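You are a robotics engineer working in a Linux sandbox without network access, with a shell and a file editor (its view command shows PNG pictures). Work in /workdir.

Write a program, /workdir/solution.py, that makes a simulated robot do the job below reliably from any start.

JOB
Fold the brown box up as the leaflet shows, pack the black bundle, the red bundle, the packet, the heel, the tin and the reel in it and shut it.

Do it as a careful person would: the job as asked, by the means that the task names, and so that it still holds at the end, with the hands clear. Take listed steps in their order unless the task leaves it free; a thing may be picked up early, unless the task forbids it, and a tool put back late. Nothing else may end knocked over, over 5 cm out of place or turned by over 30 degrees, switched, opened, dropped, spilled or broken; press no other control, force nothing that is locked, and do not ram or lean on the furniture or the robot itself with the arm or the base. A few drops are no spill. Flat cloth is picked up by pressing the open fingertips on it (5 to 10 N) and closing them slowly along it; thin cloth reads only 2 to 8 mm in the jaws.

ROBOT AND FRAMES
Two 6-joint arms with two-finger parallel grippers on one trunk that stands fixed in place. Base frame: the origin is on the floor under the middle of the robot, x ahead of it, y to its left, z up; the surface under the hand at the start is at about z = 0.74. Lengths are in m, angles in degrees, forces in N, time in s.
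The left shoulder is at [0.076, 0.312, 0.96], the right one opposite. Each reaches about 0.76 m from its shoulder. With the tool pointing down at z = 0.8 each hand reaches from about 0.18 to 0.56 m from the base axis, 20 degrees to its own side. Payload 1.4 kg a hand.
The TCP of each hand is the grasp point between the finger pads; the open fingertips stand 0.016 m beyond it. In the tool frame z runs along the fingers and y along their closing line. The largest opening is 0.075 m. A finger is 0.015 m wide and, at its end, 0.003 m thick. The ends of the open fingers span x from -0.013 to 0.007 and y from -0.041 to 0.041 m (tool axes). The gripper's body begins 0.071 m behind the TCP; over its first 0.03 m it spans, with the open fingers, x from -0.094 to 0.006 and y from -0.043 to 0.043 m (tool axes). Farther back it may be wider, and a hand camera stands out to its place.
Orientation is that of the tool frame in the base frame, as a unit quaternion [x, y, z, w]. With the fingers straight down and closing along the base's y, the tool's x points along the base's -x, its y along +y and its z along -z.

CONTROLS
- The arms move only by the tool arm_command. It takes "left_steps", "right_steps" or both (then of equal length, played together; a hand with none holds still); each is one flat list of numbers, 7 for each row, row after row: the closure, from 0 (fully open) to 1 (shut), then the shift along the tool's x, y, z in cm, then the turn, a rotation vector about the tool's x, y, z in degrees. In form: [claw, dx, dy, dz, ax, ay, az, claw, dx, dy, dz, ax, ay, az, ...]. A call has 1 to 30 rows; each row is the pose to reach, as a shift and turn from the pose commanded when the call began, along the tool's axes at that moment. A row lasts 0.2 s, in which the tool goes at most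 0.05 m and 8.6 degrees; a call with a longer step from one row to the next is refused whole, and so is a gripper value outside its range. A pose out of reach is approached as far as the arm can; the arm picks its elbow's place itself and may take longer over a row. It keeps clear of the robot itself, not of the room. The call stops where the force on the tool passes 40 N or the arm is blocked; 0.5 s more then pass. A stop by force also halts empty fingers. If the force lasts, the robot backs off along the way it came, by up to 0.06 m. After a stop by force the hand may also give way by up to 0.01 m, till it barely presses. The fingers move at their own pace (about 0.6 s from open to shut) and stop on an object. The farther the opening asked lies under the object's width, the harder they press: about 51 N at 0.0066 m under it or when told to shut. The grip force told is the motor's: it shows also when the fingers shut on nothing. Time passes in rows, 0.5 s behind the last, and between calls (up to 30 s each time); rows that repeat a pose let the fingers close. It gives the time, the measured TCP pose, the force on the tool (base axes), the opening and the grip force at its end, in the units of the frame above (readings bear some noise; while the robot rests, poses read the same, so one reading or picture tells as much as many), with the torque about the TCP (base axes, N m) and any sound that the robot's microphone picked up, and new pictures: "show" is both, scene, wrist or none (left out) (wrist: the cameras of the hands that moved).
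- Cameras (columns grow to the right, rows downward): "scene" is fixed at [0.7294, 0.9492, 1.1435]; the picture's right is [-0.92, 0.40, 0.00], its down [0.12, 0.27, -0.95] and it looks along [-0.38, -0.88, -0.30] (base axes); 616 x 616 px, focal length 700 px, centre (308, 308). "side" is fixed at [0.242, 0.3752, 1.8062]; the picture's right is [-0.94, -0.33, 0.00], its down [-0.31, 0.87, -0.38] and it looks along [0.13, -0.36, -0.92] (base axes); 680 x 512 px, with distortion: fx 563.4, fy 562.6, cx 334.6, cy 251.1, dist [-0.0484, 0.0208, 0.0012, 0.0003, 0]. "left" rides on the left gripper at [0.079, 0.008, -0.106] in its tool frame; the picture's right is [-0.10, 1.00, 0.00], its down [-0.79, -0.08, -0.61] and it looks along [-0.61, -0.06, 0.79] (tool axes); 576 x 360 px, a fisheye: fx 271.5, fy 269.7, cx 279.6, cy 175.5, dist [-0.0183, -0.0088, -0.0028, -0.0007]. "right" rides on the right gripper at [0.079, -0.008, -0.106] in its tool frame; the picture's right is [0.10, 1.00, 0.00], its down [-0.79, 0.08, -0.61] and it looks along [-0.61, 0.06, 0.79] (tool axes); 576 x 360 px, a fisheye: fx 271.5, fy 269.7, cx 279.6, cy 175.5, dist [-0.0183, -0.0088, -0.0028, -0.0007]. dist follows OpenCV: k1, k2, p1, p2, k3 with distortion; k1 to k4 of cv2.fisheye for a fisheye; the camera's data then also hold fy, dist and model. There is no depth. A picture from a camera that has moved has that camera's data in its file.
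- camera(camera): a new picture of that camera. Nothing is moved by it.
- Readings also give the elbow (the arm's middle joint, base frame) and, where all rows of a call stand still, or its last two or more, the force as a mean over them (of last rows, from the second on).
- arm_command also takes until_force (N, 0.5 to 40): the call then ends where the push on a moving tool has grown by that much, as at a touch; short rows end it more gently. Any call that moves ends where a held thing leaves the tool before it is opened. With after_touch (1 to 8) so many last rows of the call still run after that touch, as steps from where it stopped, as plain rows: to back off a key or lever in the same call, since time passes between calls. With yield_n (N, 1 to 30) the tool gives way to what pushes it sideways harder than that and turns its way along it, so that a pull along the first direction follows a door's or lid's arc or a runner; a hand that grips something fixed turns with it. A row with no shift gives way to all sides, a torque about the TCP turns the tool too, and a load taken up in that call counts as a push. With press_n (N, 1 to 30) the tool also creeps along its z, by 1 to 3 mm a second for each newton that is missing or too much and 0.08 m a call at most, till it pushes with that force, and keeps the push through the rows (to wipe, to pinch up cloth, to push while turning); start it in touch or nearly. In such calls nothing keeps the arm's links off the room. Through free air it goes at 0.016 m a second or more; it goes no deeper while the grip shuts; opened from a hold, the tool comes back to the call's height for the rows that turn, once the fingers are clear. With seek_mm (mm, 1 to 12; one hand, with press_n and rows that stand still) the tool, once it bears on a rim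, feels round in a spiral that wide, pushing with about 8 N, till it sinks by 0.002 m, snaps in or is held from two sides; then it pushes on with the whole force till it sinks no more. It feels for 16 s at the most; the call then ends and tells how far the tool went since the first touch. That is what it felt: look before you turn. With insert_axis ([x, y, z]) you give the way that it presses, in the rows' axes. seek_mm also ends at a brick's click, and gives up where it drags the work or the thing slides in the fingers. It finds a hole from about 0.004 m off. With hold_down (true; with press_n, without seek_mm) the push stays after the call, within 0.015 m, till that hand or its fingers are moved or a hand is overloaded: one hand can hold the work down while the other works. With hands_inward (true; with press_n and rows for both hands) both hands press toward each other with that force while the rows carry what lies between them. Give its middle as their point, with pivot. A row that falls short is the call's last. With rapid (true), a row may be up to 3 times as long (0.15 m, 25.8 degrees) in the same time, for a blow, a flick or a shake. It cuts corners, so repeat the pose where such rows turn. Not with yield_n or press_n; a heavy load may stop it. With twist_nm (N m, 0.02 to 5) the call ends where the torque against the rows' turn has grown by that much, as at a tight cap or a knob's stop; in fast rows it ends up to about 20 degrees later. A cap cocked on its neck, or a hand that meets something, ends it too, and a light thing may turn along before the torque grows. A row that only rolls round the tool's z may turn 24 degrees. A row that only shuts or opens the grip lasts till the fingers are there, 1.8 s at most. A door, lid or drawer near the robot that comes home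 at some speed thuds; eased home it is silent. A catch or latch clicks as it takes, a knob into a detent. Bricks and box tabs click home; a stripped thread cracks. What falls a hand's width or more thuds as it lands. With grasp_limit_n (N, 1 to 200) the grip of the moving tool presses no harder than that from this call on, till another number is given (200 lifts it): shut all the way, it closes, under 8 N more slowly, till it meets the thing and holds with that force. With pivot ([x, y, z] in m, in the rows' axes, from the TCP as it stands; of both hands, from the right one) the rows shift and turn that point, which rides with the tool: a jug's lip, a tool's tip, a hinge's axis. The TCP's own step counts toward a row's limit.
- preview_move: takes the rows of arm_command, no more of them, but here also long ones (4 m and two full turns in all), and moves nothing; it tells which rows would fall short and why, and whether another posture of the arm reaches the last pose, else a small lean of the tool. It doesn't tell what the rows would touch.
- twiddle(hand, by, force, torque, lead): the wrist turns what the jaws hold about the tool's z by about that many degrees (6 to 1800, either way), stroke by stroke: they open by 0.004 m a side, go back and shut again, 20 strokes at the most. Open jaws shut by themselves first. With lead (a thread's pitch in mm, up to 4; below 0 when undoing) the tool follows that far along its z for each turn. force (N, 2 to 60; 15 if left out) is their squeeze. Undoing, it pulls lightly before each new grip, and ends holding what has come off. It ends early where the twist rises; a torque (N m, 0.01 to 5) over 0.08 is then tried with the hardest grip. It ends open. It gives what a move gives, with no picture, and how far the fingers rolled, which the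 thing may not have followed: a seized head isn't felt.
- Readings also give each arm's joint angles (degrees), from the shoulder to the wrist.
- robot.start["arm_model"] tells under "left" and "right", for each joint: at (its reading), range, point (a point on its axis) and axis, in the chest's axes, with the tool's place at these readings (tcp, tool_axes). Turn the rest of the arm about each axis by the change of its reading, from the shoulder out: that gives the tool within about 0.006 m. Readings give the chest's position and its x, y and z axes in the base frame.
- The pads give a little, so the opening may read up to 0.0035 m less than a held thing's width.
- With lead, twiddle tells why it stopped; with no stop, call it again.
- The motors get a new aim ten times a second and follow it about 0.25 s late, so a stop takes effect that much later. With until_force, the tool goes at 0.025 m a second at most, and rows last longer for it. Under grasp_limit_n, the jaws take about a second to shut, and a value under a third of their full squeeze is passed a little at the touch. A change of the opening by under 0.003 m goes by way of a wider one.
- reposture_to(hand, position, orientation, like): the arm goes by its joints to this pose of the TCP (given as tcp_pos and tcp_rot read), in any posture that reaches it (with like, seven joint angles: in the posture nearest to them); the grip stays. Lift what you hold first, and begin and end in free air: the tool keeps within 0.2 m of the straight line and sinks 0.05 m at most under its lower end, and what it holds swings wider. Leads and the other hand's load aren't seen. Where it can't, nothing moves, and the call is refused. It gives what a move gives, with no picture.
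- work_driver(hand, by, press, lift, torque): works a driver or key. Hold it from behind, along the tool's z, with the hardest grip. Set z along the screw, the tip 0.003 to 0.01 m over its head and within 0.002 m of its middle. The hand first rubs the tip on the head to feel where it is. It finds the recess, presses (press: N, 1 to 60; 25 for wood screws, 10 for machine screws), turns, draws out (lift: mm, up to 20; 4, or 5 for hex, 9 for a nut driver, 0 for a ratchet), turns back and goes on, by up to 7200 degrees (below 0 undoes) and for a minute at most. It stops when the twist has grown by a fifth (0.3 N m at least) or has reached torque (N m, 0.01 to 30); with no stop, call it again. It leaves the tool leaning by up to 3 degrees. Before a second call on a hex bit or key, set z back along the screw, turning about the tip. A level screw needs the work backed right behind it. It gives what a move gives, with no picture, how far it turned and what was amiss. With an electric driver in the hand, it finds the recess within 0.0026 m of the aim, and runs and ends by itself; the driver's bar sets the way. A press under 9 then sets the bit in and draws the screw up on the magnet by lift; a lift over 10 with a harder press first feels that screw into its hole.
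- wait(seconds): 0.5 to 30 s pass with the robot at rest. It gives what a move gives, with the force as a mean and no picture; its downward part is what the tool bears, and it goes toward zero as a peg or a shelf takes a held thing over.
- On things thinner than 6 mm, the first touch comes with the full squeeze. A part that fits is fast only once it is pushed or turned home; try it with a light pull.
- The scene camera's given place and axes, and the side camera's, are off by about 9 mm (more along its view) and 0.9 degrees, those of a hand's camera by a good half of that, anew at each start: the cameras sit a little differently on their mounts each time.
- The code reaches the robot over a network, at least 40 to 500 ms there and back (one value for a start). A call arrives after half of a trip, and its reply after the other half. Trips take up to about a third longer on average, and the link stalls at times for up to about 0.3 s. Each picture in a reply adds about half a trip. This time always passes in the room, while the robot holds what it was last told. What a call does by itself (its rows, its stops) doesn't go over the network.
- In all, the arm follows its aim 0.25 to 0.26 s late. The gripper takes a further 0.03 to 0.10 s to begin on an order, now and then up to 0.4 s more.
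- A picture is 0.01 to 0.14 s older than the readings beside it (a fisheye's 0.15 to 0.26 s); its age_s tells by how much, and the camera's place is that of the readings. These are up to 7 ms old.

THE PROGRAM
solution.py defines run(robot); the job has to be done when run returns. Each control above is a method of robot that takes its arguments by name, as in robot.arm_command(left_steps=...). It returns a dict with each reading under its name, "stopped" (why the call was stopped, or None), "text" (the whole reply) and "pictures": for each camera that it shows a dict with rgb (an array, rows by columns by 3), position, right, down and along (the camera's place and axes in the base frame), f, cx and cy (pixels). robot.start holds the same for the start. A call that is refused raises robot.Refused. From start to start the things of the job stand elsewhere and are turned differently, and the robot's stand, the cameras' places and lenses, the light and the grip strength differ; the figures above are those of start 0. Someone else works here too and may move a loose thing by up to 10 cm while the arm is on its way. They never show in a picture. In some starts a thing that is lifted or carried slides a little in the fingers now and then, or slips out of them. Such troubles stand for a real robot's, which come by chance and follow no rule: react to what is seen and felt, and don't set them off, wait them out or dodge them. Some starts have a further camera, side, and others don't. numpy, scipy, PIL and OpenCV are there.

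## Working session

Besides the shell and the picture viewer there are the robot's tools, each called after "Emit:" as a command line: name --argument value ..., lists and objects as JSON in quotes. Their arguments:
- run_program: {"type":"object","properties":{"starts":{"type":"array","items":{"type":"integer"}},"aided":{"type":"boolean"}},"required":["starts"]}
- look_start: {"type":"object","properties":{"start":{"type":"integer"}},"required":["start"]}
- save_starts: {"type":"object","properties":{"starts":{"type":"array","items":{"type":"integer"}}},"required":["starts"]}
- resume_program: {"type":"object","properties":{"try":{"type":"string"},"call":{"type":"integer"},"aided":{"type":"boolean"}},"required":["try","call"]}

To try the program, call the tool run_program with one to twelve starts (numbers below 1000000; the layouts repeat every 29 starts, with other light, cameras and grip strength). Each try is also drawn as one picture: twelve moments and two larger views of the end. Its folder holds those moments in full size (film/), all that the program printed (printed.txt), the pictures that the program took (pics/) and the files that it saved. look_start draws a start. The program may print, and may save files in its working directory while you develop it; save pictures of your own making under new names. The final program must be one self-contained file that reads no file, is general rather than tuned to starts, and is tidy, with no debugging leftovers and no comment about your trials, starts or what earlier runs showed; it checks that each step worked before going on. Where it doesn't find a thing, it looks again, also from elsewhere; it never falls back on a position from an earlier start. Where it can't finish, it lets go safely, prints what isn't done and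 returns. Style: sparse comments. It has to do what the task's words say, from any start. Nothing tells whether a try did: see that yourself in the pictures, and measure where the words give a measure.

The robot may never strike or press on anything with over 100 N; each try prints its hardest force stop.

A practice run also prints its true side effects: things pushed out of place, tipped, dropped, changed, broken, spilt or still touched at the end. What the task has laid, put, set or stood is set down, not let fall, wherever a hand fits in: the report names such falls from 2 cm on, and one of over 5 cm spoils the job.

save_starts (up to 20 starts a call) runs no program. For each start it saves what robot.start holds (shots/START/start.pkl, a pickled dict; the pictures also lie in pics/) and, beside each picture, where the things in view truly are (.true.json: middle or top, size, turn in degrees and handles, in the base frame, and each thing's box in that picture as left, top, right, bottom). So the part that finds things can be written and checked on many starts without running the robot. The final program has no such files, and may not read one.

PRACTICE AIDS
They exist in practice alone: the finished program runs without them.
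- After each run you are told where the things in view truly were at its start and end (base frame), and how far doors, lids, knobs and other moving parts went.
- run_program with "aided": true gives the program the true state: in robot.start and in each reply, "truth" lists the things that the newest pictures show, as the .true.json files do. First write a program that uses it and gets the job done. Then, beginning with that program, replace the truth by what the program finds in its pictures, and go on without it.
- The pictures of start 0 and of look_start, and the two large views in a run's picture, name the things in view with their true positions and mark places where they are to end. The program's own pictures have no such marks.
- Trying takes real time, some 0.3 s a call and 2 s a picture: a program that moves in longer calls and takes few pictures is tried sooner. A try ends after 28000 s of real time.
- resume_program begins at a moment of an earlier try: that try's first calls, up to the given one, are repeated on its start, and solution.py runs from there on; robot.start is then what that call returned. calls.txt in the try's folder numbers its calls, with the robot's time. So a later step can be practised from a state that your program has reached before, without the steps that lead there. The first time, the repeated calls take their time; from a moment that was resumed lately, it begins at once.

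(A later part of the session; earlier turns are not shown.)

```bash
cd /workdir && cat dev/dbg.py dev/e4.py dev/e3.py dev/calib.py dev/flat.py
```

```text
import pickle
np.set_printoptions(precision=1,suppress=True,linewidth=170)
SHORT=lambda n:n.replace('brown box ','').replace('right ','R').replace('left ','L').replace('front ','f').replace('back ','b').replace('lid ','l').replace(' ','')
def truth(rig,tag='',cams=('side',),only=None):
    d={}
    for c in cams:
        r=rig.call('camera',camera=c)
        for t in r.get('truth',[]): d[t['name']]=t
    b=d.get('brown box',{})
    print(f'#{rig.calls}',tag,b.get('centre'),b.get('yaw'),b.get('tilt'),' '.join(f"{SHORT(n)}={t['now']:.0f}" for n,t in d.items() if 'now' in t and abs(t['now'])>0.4))
    return d
def say(rig,h,B,tag=''):
    H=rig.hands[h];print('  ',tag,h,'tip',apply(inv(B),H.tip),'goal',apply(inv(B)@H.goal,TIP),'F',H.force,'dq',H.q-H.aim,'gap %.1f'%H.gap)
def load_cal(rig,s):
    B,c=pickle.load(open(f'/workdir/dev/cal_{s}.pkl','rb'))
    for h in HANDS: rig.hands[h].mount=c[h][0];rig.hands[h].arm.set_error(c[h][1])
    return B
def angles(r):
    d={t['name']:t for t in r.get('truth',[])};b=d.get('brown box',{})
    return f"{b.get('centre')} {b.get('yaw')} {b.get('tilt')} "+' '.join(f"{SHORT(n)}={t['now']:.1f}" for n,t in d.items() if 'now' in t and abs(t['now'])>0.25)
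def crop(pic,H,at,w=30,h=30,k=4):
    u=pic.project(np.asarray(at,float),H.mount).astype(int)
    return cv2.resize(pic.rgb[u[1]-h:u[1]+h,u[0]-w:u[0]+w],None,fx=k,fy=k,interpolation=cv2.INTER_CUBIC)
def sheet(T,cols,name='m.png'):
    T=T+[T[0]*0]*(-len(T)%cols)
    cv2.imwrite(name,np.vstack([np.hstack(T[i:i+cols]) for i in range(0,len(T),cols)])[...,::-1])
def look(rig,h,B):
    H=rig.hands[h];p=rig.picture(h);C,n,m=fit_flat(p,inv(B)@H.T@H.mount,(14,8,5,4,4))
    M=C@inv(H.mount)
    return H.T@inv(M),M,p
def _note(self,tag=''):
    print(f'#{self.rig.calls}',tag,angles(self.rig.reply))
_call=Rig.call
def _heard(self,control,**a):
    r=_call(self,control,**a)
    for l in r['text'].split('\n'):
        if any(w in l for w in ('click','sound','thud','heard','crack','micro')): print('   SOUND',self.calls,l[:150])
    return r
Rig.call=_heard
def _sense(self,tag='',cams=()):
    d={t['name']:t for t in self.rig.reply.get('truth',[])}
    for c in cams:
        snap(self,c);d.update({t['name']:t for t in self.rig.reply.get('truth',[])})
    self.rig.reply=dict(self.rig.reply,truth=list(d.values()))
    for n,t in d.items():
        if 'now' in t:
            k=n.replace('brown box ','').replace('lid wing','wing');k={'front wall':'front','wall top':'top','inner wall':'inner','back wall':'back','lid flap':'flap'}.get(k,k)
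            if k in self.angles: self.angles[k]=t['now']
    b=d.get('brown box')
    if b:
        yaw=b['yaw']+90
        self.box=pose([b['centre'][0]*1000,b['centre'][1]*1000,740],rot(Z,yaw));self.seen={}
        if b['tilt']>3:
            a=[np.array(d[n]['axis'])*s for n,s in (('brown box back wall',-1),('brown box front wall',1)) if n in d]
            R=rot(Z,yaw)@rot(Y,-b['tilt'])
            if a: R=Rot.align_vectors([unit(np.mean(a,0)),R@X],[Y,X])[0].as_matrix()
            self.box=pose(np.array(b['centre'])*1000,R)@pose(-1.5*Z)
    for w in ('left','right'):
        t=d.get(f'brown box {w} lid wing')
        if t and 'brown box lid' not in d and 'brown box back wall' not in d:
            u=inv(self.box)[:3,:3]@np.array(t['axis'])*SIDE[w];tot=np.degrees(np.arctan2(u[2],u[0]));v=apply(inv(self.box),np.array(t['pivot'])*1000)-[79,0,1.5]-73.7*unit(u)
            self.angles['back']=np.degrees(np.arctan2(v[2],v[0]));self.angles['lid']=tot-self.angles['back'];tag+=' back~%.0f lid~%.0f'%(self.angles['back'],self.angles['lid'])
    if 'brown box lid' in d and 'brown box back wall' not in d:
        v=apply(inv(self.box),np.array(d['brown box lid']['pivot'])*1000)-[79,0,1.5];self.angles['back']=np.degrees(np.arctan2(v[2],v[0]));tag+=' back~%.0f'%self.angles['back']
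    self.note(tag)
def _save(self,name):
    r=self.rig.robot;self.rig.robot=None;rep=self.rig.reply;self.rig.reply={k:v for k,v in rep.items() if k!='pictures'}
    pickle.dump((dict(self.__dict__,rig=None,hands=None),dict(self.rig.__dict__,hands=None),{h:(dict(H.__dict__,arm=None),H.arm.__dict__) for h,H in self.hands.items()}),open(name+'.pkl','wb'));self.rig.robot=r
    print('== saved',name,'at call',self.rig.calls)
def restore(robot,path):
    import glob
    a,b,c=pickle.load(open(glob.glob(f'/workdir/runs/{path}.pkl')[0],'rb'))
    j=Job.__new__(Job);j.__dict__=a;j.rig=Rig.__new__(Rig);j.rig.__dict__={'clicks':0,**b};j.rig.robot=robot;j.hands=j.rig.hands={}
    for h,(u,v) in c.items():
        H=Hand.__new__(Hand);H.__dict__=u;H.arm=Arm.__new__(Arm);H.arm.__dict__=v;j.hands[h]=H
        dq=np.array(robot.start[h+'_joint angles'])[JOINTS]-H.q;told=H.told;H.read(robot.start)
        if np.abs(dq).max()>1.2:
            print('restore mismatch',h,dq,apart(told,H.told));assert np.abs(dq).max()<12
            if np.linalg.norm(H.push)<1: H.sent=H.told@inv(told)@H.sent;H.aim=H.aim+dq
    j.rig.reply=robot.start
    return j
Job.note,Job.sense,Job.save=_note,_sense,_save
_send0=Rig.send
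def _send1(self,rows,*a):
    try: _send0(self,rows,*a)
    except Stopped as e:
        print('   STOP',self.calls,list(rows[0]),str(e)[:170],'|',[l[:120] for l in self.reply['text'].split('\n') if 'commanded' in l]);raise
    for n in rows[0]:
        H=self.hands[n];d=apart(H.sent,H.told)
        if np.linalg.norm(H.push)<0.5 and (d[0]>22 or d[1]>6): print('   OFF',self.calls,n,'%.0f mm %.1f deg'%d,H.q,H.force)
Rig.send=_send1

SHOTS=[]
_picture=Rig.picture
def snap(j,*cams):
    for c in cams:
        r=j.rig.call('camera',camera=c)
        H=j.hands.get(c)
        SHOTS.append(dict(cam=c,pic=r['pictures'][c],truth=r.get('truth'),C=None if H is None else H.T@H.mount,hands={h:(H.T,H.gap) for h,H in j.hands.items()},call=j.rig.calls))
    pickle.dump(SHOTS,open('shots.pkl','wb'))
def peek(j,cams=('scene',)):
    B=j.box;A=dict(j.angles);j.sense('',cams);j.box=B;j.true=j.angles;j.angles=A
    for h,H in j.hands.items():
        if H.T[2,3]>900 and abs(H.T[1,3])>250: continue
        print('     ',h,'off',H.tip-apply(H.goal,TIP),rotvec(H.T[:3,:3]@H.goal[:3,:3].T),'F',H.force,'push',H.push)
def ears(j):
    j.hold('left',112,30,15,lean(15,22))
    for w in ('front','back'): j.ear_in('right',w)
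    j.let_up('left',60);j.park('left');j.hold('right',112,30,15,lean(15,22));j.sense('',('side','left'))
    for w in ('front','back'): j.ear_in('left',w)
    j.let_up('right',60);j.park('left');j.sense('',('side','scene','left','right'));j.save('c')
def front(j):
    g=j.grip=j.take_wall('right',26,8)
    j.raise_front('left',g);j.pin_wall('right');j.sense('pinned',('side',))
    j.roll_front('left');j.sense('',('side','scene','left'));j.save('e')
def lid(j):
    j.take_front('left');j.let_go('right');j.sense('',('side',))
    j.back_up('right');j.fold_wing('right',62);j.park('right');j.shift_box('left',355,0);j.let_go('left',40);j.park('left');j.sense('',('side','scene'))
    j.take_front('right');j.shift_box('right',350,12);j.sense('',('side','scene'))
    j.take_edge('left',j.wing_pose,170);j.fold_wing('left',45);j.park('left')
    j.fold_flap('left');j.park('left');j.sense('',('side','scene'))
def shut(j):
    j.shift_box('right',400,20);j.let_go('right',40);j.sense('',('side','scene'))
    z=lean(19,18);P=lambda h:j.at('right',[-77,-25,h],z,Y)
    j.travel('right',P(70),0,height=110);j.go('right',Step(P(52),pace=6),Step(P(51),push=-16*Z,rows=3))
    b,l=j.angles['back'],j.angles['lid'];T=j.behind('left',b,l,0,12).T
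    j.travel('left',T@pose(-75*Z),0,height=150);j.go('left',Step(T,pace=12));j.note('behind')
    keys=[(b,l,1,0,0),(65,l+6,2.5,0,0),(90,l+14,5,0,0),(91,46,8,0,0.1),(91,56,9,0,0.3)]
    for k0,k1 in zip(keys[:-1],keys[1:]):
        path=[j.behind('left',*k) for k in np.linspace(k0,k1,5)[1:]]
        j.rig.move(left=path,right=[Step(P(51),push=-16*Z-st.push*[0.6,0.6,0]) for st in path]);print(k1);peek(j,('scene','side'))
    j.push_lid('left',keys[-1],(91,58,9,0,1));j.go('right',Step(rows=2),Step(j.at('right',[-118,-10,85],lean(22,20),Y),pace=12));peek(j,('scene','side'))
    f=j.true['flap']
    seq=[(64,f,0,9),(66,f+12,2,9.5),(68,98,4,10),(70,108,5,10),(74,108,5,10),(78,106,4.5,10),(81,102,4,10)]
    for l,f,F,G in seq:
        try: j.rig.move(left=[j.behind('left',91,l,G,0,0.3)],right=[j.on_flap('right',l,f,F)])
        except Stopped: pass
        print((l,f,F,G));peek(j,('scene','side'))
    j.go('right',Step(rows=2),Step(j.at('right',[-105,0,95],lean(15,20),Y),pace=12));peek(j,('scene','side'))
    j.go('right',Step(j.at('right',[-50,25,95],lean(10,20),Y),pace=12))
    for f in (3,8,16):
        j.attempt('right',Step(j.at('right',[-50,25,53],lean(10,20),Y),0,push=-f*Z,pace=6,rows=3));print('press',f);peek(j,('scene','side'))
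    j.let_up('left',50);j.park('left');j.sense('L off',('scene','side'))
    j.let_up('right',60);j.sense('end',('scene','side','right'));j.park('right');j.rig.call('wait',seconds=20);j.sense('end',('scene','side'))
def run(robot):
    j=restore(robot,'030*/b');j.rig.reply=robot.start;j.sense('',('side','scene','left','right'))
    ears(j);front(j);lid(j);j.save('h');shut(j)
def probe(j):
    import re
    H=j.hands['left'];out=[]
    for fw,inw,hd in [(f,i,h) for f in (0,20,40) for i in (0,25,45) for h in (90,180)]:
        for y,z in ((30,775),(30,830),(200,790)):
            A,B=(tool([x,y,z],lean(fw,inw),rot(Z,hd)@X) for x in (400,150))
            rows=[]
            for M in (pose(Z*60)@A,A,B):
                D=inv(H.sent)@M;rows+=[1,*D[:3,3]/10,*rotvec(D[:3,:3])]
            r=j.rig.robot.preview_move(left_steps=[float(v) for v in rows]);out.append(((fw,inw,hd,y,z),r['text']))
    pickle.dump(out,open('probe.pkl','wb'))
def run(robot):
    j=restore(robot,'030*/b');j.rig.reply=robot.start;j.sense('',('side','scene','left','right'))
    ears(j);front(j);lid(j);j.save('h')
    try: shut(j)
    finally:
        j.park('right');j.park('left');probe(j)
def peek(j,cams=('scene',)):
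    B=j.box;j.sense('',cams);j.box=B
    for h,H in j.hands.items():
        J=H.arm.jacobian(H.q)[1].copy();J[:3]/=1000
        tau=(H.arm.ik(H.sent,H.q)[0]-H.q+SAG)*GAIN
        print('     ',h,'off',H.tip-apply(H.goal,TIP),rotvec(H.T[:3,:3]@H.goal[:3,:3].T),'F',H.force,'tau',tau.round(2))
def first_wing(j):
    W=j.wing_pose
    j.take_front('left');j.let_go('right');j.sense('',('side',))
    j.start_back('right')
    j.box=pose([355,0,740]);peek(j);j.shape('right',W,(70,-10,28),(110,-22,28),push=3.5);peek(j)
    j.shape('right',W,(110,-22,28),(42,70,28));peek(j)
    j.shape('right',W,(42,70,28),(48,38,60),(48,38,138));peek(j)
    j.shape('right',W,(48,38,138),(48,36,78))
    j.let_go('right',40);j.angles.update({'back':48,'lid':36,'right wing':78});j.sense('',('scene','side','right'))
def second_wing(j):
    W=j.wing_pose
    j.park('right');j.let_go('left',40);j.park('left');j.sense('',('side','scene'));j.take_front('right');j.go('right',Step(None, push=-12 * Z, rows=2))
    j.take_wing('left');b,l=j.angles['back'],j.angles['lid'];j.box=pose([355,0,740])
    j.shape('left',W,(b,l,28),(48,38,60),(48,38,138));peek(j)
    j.shape('left',W,(48,38,138),(48,36,78))
    j.let_go('left',40);j.angles.update({'left wing':76});j.sense('',('scene','side','left'))
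def flap(j):
    j.shift_box('right',345,10);j.sense('',('side','scene'));j.fold_flap('left')
def ears(j):
    j.hold('left',112,30,15,lean(15,22))
    for w in ('front','back'): j.ear_in('right',w)
    j.let_up('left',60);j.park('left');j.hold('right',112,30,15,lean(15,22));j.sense('',('side','left'))
    for w in ('front','back'): j.ear_in('left',w)
    j.let_up('right',60);j.park('left');j.sense('',('side','scene','left','right'));j.save('c')
def front(j):
    g=j.grip=j.take_wall('right',26,8)
    j.raise_front('left',g);j.pin_wall('right');j.sense('pinned',('side',))
    j.roll_front('left');j.sense('',('side','scene','left'));j.save('e')

SLOT={'packet':('left',-25,76,180,90),'reel':('left',40,77,90,None),'black bundle':('left',0,34,180,0),'heel':('right',-28,78,90,0),'tin':('right',34,78,90,None),'red bundle':('right',0,22,180,0)}
def items(j,cams=('side','scene')):
    d={}
    for c in cams: snap(j,c);d.update({t['name']:t for t in j.rig.reply['truth']})
    return d
def pack_one(j,n):
    h,x,y,head,turn=SLOT[n];H=j.hands[h];foot=H.arm.points[0];P0=np.array([0,0,14.5])
    t=items(j,('side','scene',h))[n];c=np.array(t['centre'])*1000;w,_,hh=np.array(t['size'])*1000;R=np.hypot(*(c-foot)[:2])
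    if R>475:
        u=unit((c-foot)*[1,1,0]);tilt=np.interp(R,[470,550,610,670,700],[5,22,36,50,56]);z=rot(np.cross(u,Z),tilt)@-Z
        def P(p,z=z): return tool(p,z,np.cross(Z,u)*SIDE[h]*-1)
        top=c*[1,1,0]+Z*(740+hh)+u*5;end=top-u*(R-440)
        j.travel(h,P(top+Z*20),0,height=130);j.go(h,Step(P(top),pace=5),Step(P(top-Z),push=-4*Z,rows=2));print('  drag',H.tip-top,H.force);j.go(h,Step(P(end-Z),push=-4*Z,pace=12));j.let_up(h,40)
        t=items(j,(h,'side'))[n];print(n,c,'->',t['centre'],t['yaw'],t['tilt']);return False
    az=np.degrees(np.arctan2(*(c-foot)[1::-1]))+180
    def G(z):
        a=az if turn is None else t['yaw']+90+turn
        a=az+(a-az+90)%180-90
        return tool([t['centre'][0]*1000,t['centre'][1]*1000,740+z],-Z,rot(Z,a)@X,P0)
    j.travel(h,G(45),min(75,w+24),height=130);t=items(j,(h,))[n]
    j.go(h,Step(G(45),pace=15),Step(G(2),pace=8),Step(G(0),push=-2*Z,rows=2));z0=H.tip[2]-740
    j.go(h,Step(G(z0+4),rows=2),Step(None,0,rows=6),squeeze=35);zt=H.tip[2]-740-z0
    g=H.gap;S=lambda z:j.at(h,[x,y,z],-Z,rot(Z,head)@X,P0);print(n,'z0',z0,'zt',zt,'gap',g)
    if g<20 or not j.attempt(h,Step(G(60),pace=10)) or H.gap<20: j.go(h,Step(None,70,rows=3));j.let_up(h,60);return False
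    j.travel(h,S(zt+25),height=115,pace=10);snap(j,h);j.go(h,Step(S(zt+3),pace=4),Step(S(zt+2),push=-1.5*Z,rows=2))
    print(n,'gap',g,H.gap,j.where(h,P0),H.force)
    j.attempt(h,Step(H.T,rows=1),Step(None,g+10,rows=3),squeeze=200);j.let_up(h,75)
    t=items(j,(h,)).get(n);print('   ->',t and (apply(inv(j.box),np.array(t['centre'])*1000),t['yaw'],t['tilt']));return True
def pack(j):
    for names in (('packet','black bundle','reel'),('red bundle','tin','heel')):
        for n in names:
            for k in range(4):
                try:
                    if pack_one(j,n): break
                except Stopped: j.let_up(SLOT[n][0],40)
        j.park(SLOT[n][0])
def shut(j):
    j.sense('',('side','scene'));j.take_front('right');j.shift_box('right',350,18);j.sense('',('side','scene'))
    b,l=j.angles['back'],j.angles['lid'];T=j.behind('left',b,l,0,12).T
    j.travel('left',T@pose(-60*Z),0,height=190);j.go('left',Step(T,pace=12));j.note('behind')
    j.push_lid('left',(b,l,1),(55,30,2.5),(80,35,3));peek(j)
    j.let_go('right',40,70);peek(j)
    j.go('right',Step(j.at('right',[-120,120,170],lean(15,25),Y),pace=25))
    j.push_lid('left',(80,35,3),(90,45,3),(90,62,4));j.sense('',('side','scene'));j.save('j')
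def tuck(j):
    l,f=j.angles['lid'],j.angles['flap'];A=lambda *a,**k:j.astride('right',*a,**k)
    j.go('right',Step(A(l,f,0,45).T,A(l,f).gap,pace=20),A(l,f,0,10),A(l+2,f));peek(j)
    j.let_up('left',30);peek(j)
    for k in ((l+3,90),(68,106),(73,106),(77,104),(81,100)):
        st=A(*k,push=2.5);st.rows=3
        if k[0]>70: st.gap=None
        j.attempt('right',st);print(k,j.hands['right'].gap,j.rig.reply['right_grasp_force']);peek(j)
    j.attempt('right',Step(None,60,rows=3));j.let_up('right',30);j.sense('released',('scene','side'))
    for f in (6,12,20):
        j.go('right',Step(j.at('right',[-55,20,53],lean(10,20),Y),0,push=-f*Z,pace=6,rows=3));j.sense(f'press {f}',('scene',))
    j.let_up('right',50);j.park('left');j.sense('end',('scene','side','right'));j.rig.call('wait',seconds=20);j.sense('end',('scene','side'))
def run(robot):
    j=restore(robot,'030*/b');j.rig.reply=robot.start;j.sense('',('side','scene','left','right'))
    ears(j);front(j)
    first_wing(j);j.save('f');second_wing(j);j.save('g');flap(j);j.park('left');j.shift_box('right',350,0);j.let_go('right',40);j.park('right');j.sense('',('scene','side','left','right'));j.save('h')
    pack(j);j.save('i');shut(j);tuck(j)


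def calibrate(hands, seen, box):
    """Fits the arms' errors and the blank's place to camera poses measured against the blank."""
    n = len(Arm.SIGMA)
    names = list(hands)

    def place(x):
        return box @ pose([x[-3], x[-2], 0], rot(Z, x[-1]))

    def residual(x):
        for i, name in enumerate(names):
            hands[name].arm.set_error(x[i * n:(i + 1) * n])
        B, out = place(x), []
        for name, q, way, camera in seen:
            hand = hands[name]
            D = inv(B @ camera @ inv(hand.mount)) @ hand.arm.real(q, way)
            out.append(np.r_[apply(D, TIP) - TIP, np.degrees(cv2.Rodrigues(D[:3, :3])[0].ravel()) * 3] / 1.3)
        return np.concatenate(out)

    x = np.zeros(n * len(names) + 3)
    sigma = np.r_[np.tile(Arm.SIGMA, len(names)), 30, 30, 5]
    for scale in (10, 3, 1.5, 1.5):
        x, _ = robust_step(residual, x, sigma, scale)
    miss = residual(x).reshape(-1, 6) * 1.3
    return place(x), miss


# ---- the flat blank (box frame: x toward the lid, y to the left, origin under the middle of the bottom)

HALF = [(-181.4, 0), (-181.4, 43), (-184.3, 45), (-184.3, 75), (-181.4, 77), (-181.4, 100.4), (-134.8, 103),
        (-128.2, 103), (-128.2, 106), (-134.7, 109), (-134.7, 144), (-114, 153.7), (-76, 153.7), (-76, 155.7),
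        (76, 155.7), (76, 153.8), (112, 153.8), (131.9, 144), (131.9, 109), (133.5, 102), (142, 117), (158, 131.4),
        (181, 143.5), (255.5, 143.5), (270, 102), (277, 102), (277, 97.8), (318.7, 85.3), (318.7, 0)]
BLANK = np.array(HALF + [(x, -y) for x, y in HALF[-2:0:-1]], float)


def rim_points(outline, gap=5):
    points, normals = [], []
    for a, b in zip(outline, np.roll(outline, -1, 0)):
        length = np.linalg.norm(b - a)
        if length > 11:
            t = (b - a) / length
            for s in np.linspace(3, length - 3, max(2, int(length / gap))):
                points.append([*(a + t * s), 0]), normals.append([-t[1], t[0], 0])
    return np.array(points), np.array(normals)


RIM, RIM_OUT = rim_points(BLANK)


def fit_flat(pic, camera, reaches=(30, 22, 14, 8, 5, 4, 4)):
    """The camera's pose in the box frame from the outline of the flat blank; also the matches and their miss."""
    image = pic.rgb.astype(np.float32)
    brown, light = cv2.GaussianBlur(image[..., 0] - image[..., 2], (0, 0), 0.7), image.mean(-1)
    x, sigma = np.zeros(6), np.array([30, 30, 30, 6, 6, 6.0])
    for reach in reaches:
        T = camera @ nudge(x)
        P = RIM + np.outer(np.where(((T[:3, 3] - RIM) * RIM_OUT).sum(1) > 0, 0.3, 3.0), Z)
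        px = pic.project(P, T)
        along = unit(pic.project(P + np.cross(Z, RIM_OUT), T) - px + 1e-9)
        out = np.c_[-along[:, 1], along[:, 0]]
        out *= np.sign(((pic.project(P + RIM_OUT, T) - px) * out).sum(1))[:, None]
        steps = np.arange(-reach - 4, reach + 4.1, 0.5)
        line = px[:, None] + out[:, None] * steps[:, None]
        b, l = sample(brown, line), sample(light, line)
        k, drop = peak((b[:, :-4] - b[:, 4:])[:, 6:-6])
        i, j = np.arange(len(k)), np.rint(k).astype(int) + 8
        ok = (drop > 12) & (l[i, j + 7] > 0.9 * l[i, j - 7]) & (b[i, j - 7] > 0.2 * l[i, j - 7]) & pic.inside(px)
        ok &= np.abs(k / 2 - reach) < reach - 0.3
        if ok.sum() < 20:
            return camera, 0, 9.0
        found, normal, P = (px + out * (k / 2 - reach)[:, None])[ok], out[ok], P[ok]
        for _ in range(3):
            x, _ = robust_step(lambda v: ((pic.project(P, camera @ nudge(v)) - found) * normal).sum(1), x, sigma,
                               max(0.6, reach / 4))
    miss = np.abs(((pic.project(P, camera @ nudge(x)) - found) * normal).sum(1))
    return camera @ nudge(x), int((miss < 1).sum()), np.median(miss)
```

```bash
cd /workdir && cat dev/off.py dev/dry.py dev/mont.py /tmp/v.py; cat dev/e2.py; ls runs | tail -30; ls runs/067_start10 runs/067_start10/film
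```

```text
import pickle
exec(''.join(open(f'/workdir/dev/{n}.py').read() for n in ('core','motion','flat','box','calib','job','dbg')))
def start(s): return pickle.load(open(f'/workdir/shots/{s}/start.pkl','rb'))
ST=start(10);HH={h:Hand(h,ST) for h in HANDS}
import json,glob
def things(s):
    d={}
    for f in glob.glob(f'/workdir/shots/{s}/pics/*.true.json'):
        for t in json.load(open(f))['things']: d[t['name']]=t
    return d
ITEMS=['black bundle','red bundle','packet','heel','tin','reel']
def box_of(d): b=d['brown box'];return pose([b['centre'][0]*1000,b['centre'][1]*1000,740],rot(Z,b['yaw']+90))
from scipy.spatial import cKDTree
def _grid(lo,hi,d=6):
    return np.stack(np.meshgrid(*[np.linspace(a,b,max(2,int((b-a)/d)+1)) for a,b in zip(lo,hi)]),-1).reshape(-1,3)
def _cyl(a,b,r,d=8):
    u=unit(b-a);v=unit(np.cross(u,[.3,.5,.8]));w=np.cross(u,v);t=np.linspace(0,1,int(np.linalg.norm(b-a)/d)+2);ph=np.linspace(0,2*np.pi,int(6.3*r/d)+4)
    return (a+t[:,None,None]*(b-a)+r*(np.cos(ph)[:,None]*v+np.sin(ph)[:,None]*w)).reshape(-1,3)
_F=[]
for z in np.r_[15,12,np.arange(9,-70,-4)]:
    xl=np.interp(-z,[-15,-9.5,2,22,43,55,60,70],[-3,-8,-17,-30,-50,-75,-94,-94]);t=np.interp(-z,[-15,-12,0,12,20,50,70],[2,3.1,5.3,7.4,10.5,23,25])
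    for x in np.linspace(7,xl,max(2,int((7-xl)/4))): _F+=[(x,0,z),(x,t*np.interp(x,[-94,7],[.5,1]),z)]
_F=np.array(_F)
def cloud(h,T,gap,q=None):
    arm=HH[h].arm;q,room=arm.ik(T,q);_,P,A=arm.chain(q)
    F=_F+[0,gap/2,0];F=np.r_[F,F*[1,-1,1]]
    C={'tip':F[F[:,2]>-10],'finger':F[F[:,2]<=-10],'body':np.r_[_grid([-94,-43,-95],[6,43,-71],8),_cyl(np.array([-44,0,-95.]),np.array([-44,0,-205.]),31)],
       'cam':np.r_[_grid([78,-20,-138],[108,20,-104]),_cyl(np.array([-14,0,-131.]),np.array([80,0,-127.]),5)]}
    C={k:apply(T,v) for k,v in C.items()}
    c=P[5]+unit(P[5]-apply(T,[-44,0,0]))*55;up=unit(P[3]-c);c=apply(T,[-44,0,-172.])
    out=A[4]*np.sign(A[4]@(P[4]-c)) 
    C['wrist']=np.r_[_cyl(c+out*35,c+out*100,36),_cyl(P[3]-A[3]*35,P[3]+A[3]*35,35),_cyl(P[3],P[2],30,14)]
    return C,q,room
def panel_dist(P,B,angles):
    out={}
    for n,F in frames(angles).items():
        v=apply(inv(B@F),P)-[0,0,MID];O=np.array(PANELS[n][3],float);E=np.roll(O,-1,0)-O
        t=np.clip(((v[:,None,:2]-O)*E).sum(-1)/(E*E).sum(-1),0,1);d=np.linalg.norm(v[:,None,:2]-O-t[...,None]*E,axis=-1).min(1)
        cr=E[:,0]*(v[:,None,1]-O[:,1])-E[:,1]*(v[:,None,0]-O[:,0]);ins=(cr>=0).all(1)|(cr<=0).all(1)
        out[n]=np.hypot(np.where(ins,0,d),v[:,2]).min()-MID
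    return out
def check(tag,B,angles,near=12,**hands):
    cl={};s=tag
    for h,(T,gap) in hands.items():
        C,q,room=cloud(h,T,gap);cl[h]=np.concatenate(list(C.values()));s+=f' | {h[0].upper()} room {room:.0f}'+(f' q{q.round()}' if room<8 else '')
        for k,P in C.items():
            d=np.linalg.norm(np.maximum(np.abs(P-[40,0,830])-[120,420,30],0),axis=1).min()
            if d<near+8: s+=f' {k}-PLATE {d:.0f}'
            if k!='tip' and P[:,2].min()-740<near: s+=f' {k}-table {P[:,2].min()-740:.0f}'
            for n,d in panel_dist(P,B,angles).items():
                if d<(near if k!='tip' else 3): s+=f' {k}-{SHORT(n)} {d:.0f}'
    if len(cl)==2:
        s+=f" | apart {cKDTree(cl['left']).query(cl['right'])[0].min():.0f}"
    print(s);return cl
def draw(B,angles,cl):
    out=[]
    for ax in ((1,0,2),(0,2,1),(1,2,0)):
        im=np.full((420,520,3),255,np.uint8);c=np.array([380,0,880.]);sg=[-1,-1] if ax[0]==1 else [1,-1]
        f=lambda P:np.int32((np.asarray(P)-c)[:,ax[:2]]*sg*0.8+[260,210])
        for u in f(_grid([-80,-420,800],[160,420,860],20)): cv2.circle(im,tuple(map(int,u)),1,(200,200,200))
        for h,P in cl.items():
            for u in f(P): cv2.circle(im,tuple(map(int,u)),0,(0,0,255) if h=='left' else (0,150,0))
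        for n,F in frames(angles).items():
            O=np.array(PANELS[n][3],float);cv2.polylines(im,[f(apply(B@F,np.c_[O,O[:,0]*0+MID]))],True,(200,100,0),2)
        out.append(im)
    return out
from PIL import Image
def load_pic(path):
    f=glob.glob(f'/workdir/runs/{path}.png')[0];d=json.load(open(f[:-4]+'.json'));d['rgb']=np.array(Image.open(f).convert('RGB'));return Picture(d)
def overlay(pic,C,angles,k=2,col=(255,0,0),im=None):
    im=cv2.resize(pic.rgb,None,fx=k,fy=k,interpolation=cv2.INTER_CUBIC) if im is None else im
    for n,F in frames(angles).items():
        O=np.array(PANELS[n][3],float);O=np.concatenate([np.linspace(a,b,12) for a,b in zip(O,np.roll(O,-1,0))])
        u=(pic.project(apply(F,np.c_[O,O[:,0]*0+MID]),C)+.5)*k-.5;cv2.polylines(im,[np.int32(u*16)],True,col,1,cv2.LINE_AA,4)
    return im
# exec after off.py: kinematic dry run of Job methods; prints clearances per move
import inspect,copy
class _R:
    class Refused(Exception): pass
    start=ST
def dry(box=None,**angles):
    j=Job(_R());j.box=pose([355,0,740]) if box is None else box
    j.angles.update({k.replace('_',' '):v for k,v in angles.items()});return j
_rows=Hand.rows;LOG={}
def _rows2(self,step):
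    A=self.goal;out=_rows(self,step);LOG.setdefault(self.name,[]).append((self.aim.copy(),75*(1-self.claw)));return out
Hand.rows=_rows2
VERB=[1]
def _send(self,rows,*a):
    s=''
    for n in rows[0]:
        H=self.hands[n];H.sent=rows[-1][n][0];H.q=H.aim;H.gap=max(2,75*(1-H.claw))
    if not LOG: return
    best={}
    def low(k,v): best[k]=min(best.get(k,1e9),v)
    for i in range(max(len(v) for v in LOG.values())):
        cl={}
        for n,H in self.hands.items():
            q,gap=LOG[n][min(i,len(LOG[n])-1)] if n in LOG else (H.q,H.gap)
            C,_,room=cloud(n,H.arm.fk(q),gap,q);cl[n]=np.concatenate(list(C.values()))
            if n in LOG:
                m=np.minimum(q-H.arm.low,H.arm.high-q);low(f'{n[0]}room',m.min()+15)
                for k,P in C.items():
                    low(f'{n[0]}{k}-PLATE',np.linalg.norm(np.maximum(np.abs(P-[40,0,830])-[120,420,30],0),axis=1).min()-15)
                    if k not in('tip','finger'): low(f'{n[0]}{k}-table',P[:,2].min()-740-15)
        low('apart',cKDTree(cl['left']).query(cl['right'])[0].min()-15)
    f=[x.function for x in inspect.stack()[2:7] if x.function not in('go','move','attempt','<module>','<listcomp>')]
    bad=' '.join(f'{k}={v+15 if "room" not in k else v-15:.0f}' for k,v in best.items() if v<25)
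    if bad or VERB[0]>1: print('  ','<'.join(f),list(LOG),bad,*([self.hands[n].q.round() for n in LOG] if VERB[0]>1 else []))
    LOG.clear()
Rig.send=_send
Job.sense=lambda s,*a,**k:None
Job.note=lambda s,*a,**k:None
Rig.call=lambda s,*a,**k:None
import sys,cv2,numpy as np,glob
# usage: mont.py run cols scale crop(x0,y0,x1,y1|-) names...
run=glob.glob(f'/workdir/runs/{sys.argv[1]}*')[0];cols=int(sys.argv[2]);sc=float(sys.argv[3]);crop=sys.argv[4];T=[]
for n in sys.argv[5:]:
    for f in sorted(glob.glob(f'{run}/pics/{n}.png') or glob.glob(f'{run}/{n}.png')):
        im=cv2.imread(f)
        if crop!='-': x0,y0,x1,y1=map(int,crop.split(','));im=im[y0:y1,x0:x1]
        im=cv2.resize(im,None,fx=sc,fy=sc,interpolation=cv2.INTER_CUBIC if sc>1 else cv2.INTER_AREA)
        cv2.putText(im,f.split('/')[-1][:-4],(3,14),0,0.5,(0,255,255));T.append(im)
h=max(t.shape[0] for t in T);w=max(t.shape[1] for t in T);M=np.zeros((h*((len(T)+cols-1)//cols),w*min(cols,len(T)),3),np.uint8)
for i,t in enumerate(T): M[i//cols*h:i//cols*h+t.shape[0],i%cols*w:i%cols*w+t.shape[1]]=t
cv2.imwrite('/tmp/a.png',M)
exec(open('/workdir/dev/off.py').read());exec(open('/workdir/dev/dry.py').read());exec(open('/workdir/dev/e4.py').read())
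def peek(j,c=()): j.true=j.angles
j=dry(left_side=90,right_side=90,front=90,top=90,inner=90,left_front_ear=90,right_front_ear=90,left_back_ear=90,right_back_ear=90)
for h in HANDS: j.park(h)
def sense(s,tag='',c=()):
    if tag=='wing': s.angles.update(back=35,lid=14)
Job.sense=sense
lid(j)
j.angles.update(back=25,lid=12,flap=71);print('shut');shut(j)
def peek(j,cams=('scene',)):
    B=j.box;j.sense('',cams);j.box=B
    for h,H in j.hands.items():
        J=H.arm.jacobian(H.q)[1].copy();J[:3]/=1000
        tau=(H.arm.ik(H.sent,H.q)[0]-H.q+SAG)*GAIN
        print('     ',h,'off',H.tip-apply(H.goal,TIP),rotvec(H.T[:3,:3]@H.goal[:3,:3].T),'F',H.force,'tau',tau.round(2))
def first_wing(j):
    W=j.wing_pose
    j.take_front('left');j.let_go('right');j.sense('',('side',))
    j.start_back('right')
    j.box=pose([355,0,740]);peek(j);j.shape('right',W,(70,-10,28),(110,-22,28),push=3.5);peek(j)
    j.shape('right',W,(110,-22,28),(42,70,28));peek(j)
    j.shape('right',W,(42,70,28),(48,38,60),(48,38,138));peek(j)
    j.shape('right',W,(48,38,138),(48,36,78))
    j.let_go('right',40);j.angles.update({'back':48,'lid':36,'right wing':78});j.sense('',('scene','side','right'))
def second_wing(j):
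    W=j.wing_pose
    j.park('right');j.let_go('left',40);j.park('left');j.sense('',('side','scene'));j.take_front('right');j.go('right',Step(None, push=-12 * Z, rows=2))
    j.take_wing('left');b,l=j.angles['back'],j.angles['lid'];j.box=pose([355,0,740])
    j.shape('left',W,(b,l,28),(48,38,60),(48,38,138));peek(j)
    j.shape('left',W,(48,38,138),(48,36,78))
    j.let_go('left',40);j.angles.update({'left wing':76});j.sense('',('scene','side','left'))
def flap(j):
    j.shift_box('right',345,10);j.sense('',('side','scene'));j.fold_flap('left')
def ears(j):
    j.hold('left',112,30,15,lean(15,22))
    for w in ('front','back'): j.ear_in('right',w)
    j.let_up('left',60);j.park('left');j.hold('right',112,30,15,lean(15,22));j.sense('',('side','left'))
    for w in ('front','back'): j.ear_in('left',w)
    j.let_up('right',60);j.park('left');j.sense('',('side','scene','left','right'));j.save('c')
def front(j):
    g=j.grip=j.take_wall('right',26,8)
    j.raise_front('left',g);j.pin_wall('right');j.sense('pinned',('side',))
    j.roll_front('left');j.sense('',('side','scene','left'));j.save('e')

SLOT={'packet':('left',-25,77,90,0),'reel':('left',40,77,90,None),'black bundle':('left',0,28,180,0),'heel':('right',-28,72,90,0),'tin':('right',34,72,90,None),'red bundle':('right',0,18,180,0)}
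def items(j,cams=('side','scene')):
    d={}
    for c in cams: snap(j,c);d.update({t['name']:t for t in j.rig.reply['truth']})
    return d
def pack(j):
    done=[]
    d=items(j);R=lambda n:np.hypot(d[n]['centre'][0]*1000-60,abs(d[n]['centre'][1]*1000)-300)
    for n in sorted(SLOT,key=lambda n:(SLOT[n][0],R(n))):
        h,x,y,head,turn=SLOT[n];H=j.hands[h];t=d[n];c=np.array(t['centre'])*1000;w,_,hh=np.array(t['size'])*1000;foot=H.arm.points[0]
        if R(n)>475:
            u=unit((c-foot)*[1,1,0]);tilt=np.interp(R(n),[470,550,610,670,700],[5,22,36,50,56]);z=rot(np.cross(u,Z),tilt)@-Z
            def P(p,z=z): return tool(p,z,np.cross(Z,u)*SIDE[h]*-1)
            top=c*[1,1,0]+Z*(740+hh)+u*5;end=np.array([420,SIDE[h]*260,740+hh])
            j.travel(h,P(top+Z*20),0,height=130);j.go(h,Step(P(top),pace=5),Step(P(top-Z),push=-4*Z,rows=2));j.go(h,Step(P(end-Z),push=-4*Z,pace=12));j.let_up(h,40)
            d=items(j,(h,'side'))|{k:v for k,v in d.items() if k!=n};t=d[n];print(n,c,'->',t['centre'],t['yaw'],t['tilt']);c=np.array(t['centre'])*1000
        az=np.degrees(np.arctan2(*(c-foot)[1::-1]))+180
        a=az if turn is None else t['yaw']+90
        a=az+(a-az+90)%180-90
        zt=max(7,hh-13)
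        G=lambda z:tool([c[0],c[1],740+z],-Z,rot(Z,a)@X,[0,0,14.5])
        j.travel(h,G(45),min(75,w+18),height=130);j.go(h,Step(G(zt),pace=8),Step(G(zt),0,rows=6),squeeze=25)
        g=H.gap;S=lambda z:j.at(h,[x,y,z],-Z,rot(Z,head)@X,np.array([0,0,14.5]))
        j.travel(h,S(zt+20),height=115,pace=10);j.go(h,Step(S(zt+3),pace=4),Step(S(zt+2),push=-1.5*Z,rows=2))
        print(n,'gap',g,H.gap,j.where(h,np.array([0,0,14.5])),H.force)
        j.attempt(h,Step(H.T,rows=1),Step(None,g+9,rows=3),squeeze=200);j.let_up(h,75)
        t=items(j,(h,)).get(n);print('   ->',t and (apply(inv(j.box),np.array(t['centre'])*1000),t['yaw'],t['tilt']))
        done.append(n)
        if len(done)%3==0: j.park(h)
def shut(j):
    j.sense('',('side','scene'));j.take_front('right');j.shift_box('right',350,18);j.sense('',('side','scene'))
    b,l=j.angles['back'],j.angles['lid'];T=j.behind('left',b,l,0,12).T
    j.travel('left',T@pose(-60*Z),0,height=190);j.go('left',Step(T,pace=12));j.note('behind')
    j.push_lid('left',(b,l,1),(55,30,2.5),(80,35,3));peek(j)
    j.let_go('right',40,70);peek(j)
    j.go('right',Step(j.at('right',[-120,120,170],lean(15,25),Y),pace=25))
    j.push_lid('left',(80,35,3),(90,45,3),(90,62,4));j.sense('',('side','scene'));j.save('j')
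def tuck(j):
    l,f=j.angles['lid'],j.angles['flap'];A=lambda *a,**k:j.astride('right',*a,**k)
    j.go('right',Step(A(l,f,0,45).T,A(l,f).gap,pace=20),A(l,f,0,10),A(l+2,f));peek(j)
    j.let_up('left',30);peek(j)
    for k in ((l+3,90),(68,106),(73,106),(77,104),(81,100)):
        st=A(*k,push=2.5);st.rows=3
        if k[0]>70: st.gap=None
        j.attempt('right',st);print(k,j.hands['right'].gap,j.rig.reply['right_grasp_force']);peek(j)
    j.attempt('right',Step(None,60,rows=3));j.let_up('right',30);j.sense('released',('scene','side'))
    for f in (6,12,20):
        j.go('right',Step(j.at('right',[-55,20,53],lean(10,20),Y),0,push=-f*Z,pace=6,rows=3));j.sense(f'press {f}',('scene',))
    j.let_up('right',50);j.park('left');j.sense('end',('scene','side','right'));j.rig.call('wait',seconds=20);j.sense('end',('scene','side'))
def run(robot):
    j=restore(robot,'030*/b');j.rig.reply=robot.start;j.sense('',('side','scene','left','right'))
    ears(j);front(j)
    first_wing(j);j.save('f');second_wing(j);j.save('g');flap(j);j.park('left');j.shift_box('right',350,0);j.let_go('right',40);j.park('right');j.sense('',('scene','side','left','right'));j.save('h')
    pack(j);j.save('i');shut(j);tuck(j)
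038_start10
039_start10
040_start10
041_start10
042_start10
043_start10
044_start10
045_start10
046_start10
047_start10
048_start10
049_start10
050_start10
051_start10
052_start10
053_start10
054_start10
055_start10
056_start10
057_start10
058_start10
059_start10
060_start10
061_start10
062_start10
063_start10
064_start10
065_start10
066_start10
067_start10
runs/067_start10:
c.pkl
calls.txt
e.pkl
film
film.png
h.pkl
pics
printed.txt
probe.pkl
shots.pkl
solution.py

runs/067_start10/film:
00_108s.png
01_153s.png
02_221s.png
03_267s.png
04_321s.png
05_374s.png
06_429s.png
07_444s.png
08_453s.png
09_463s.png
10_473s.png
11_508s.png
```

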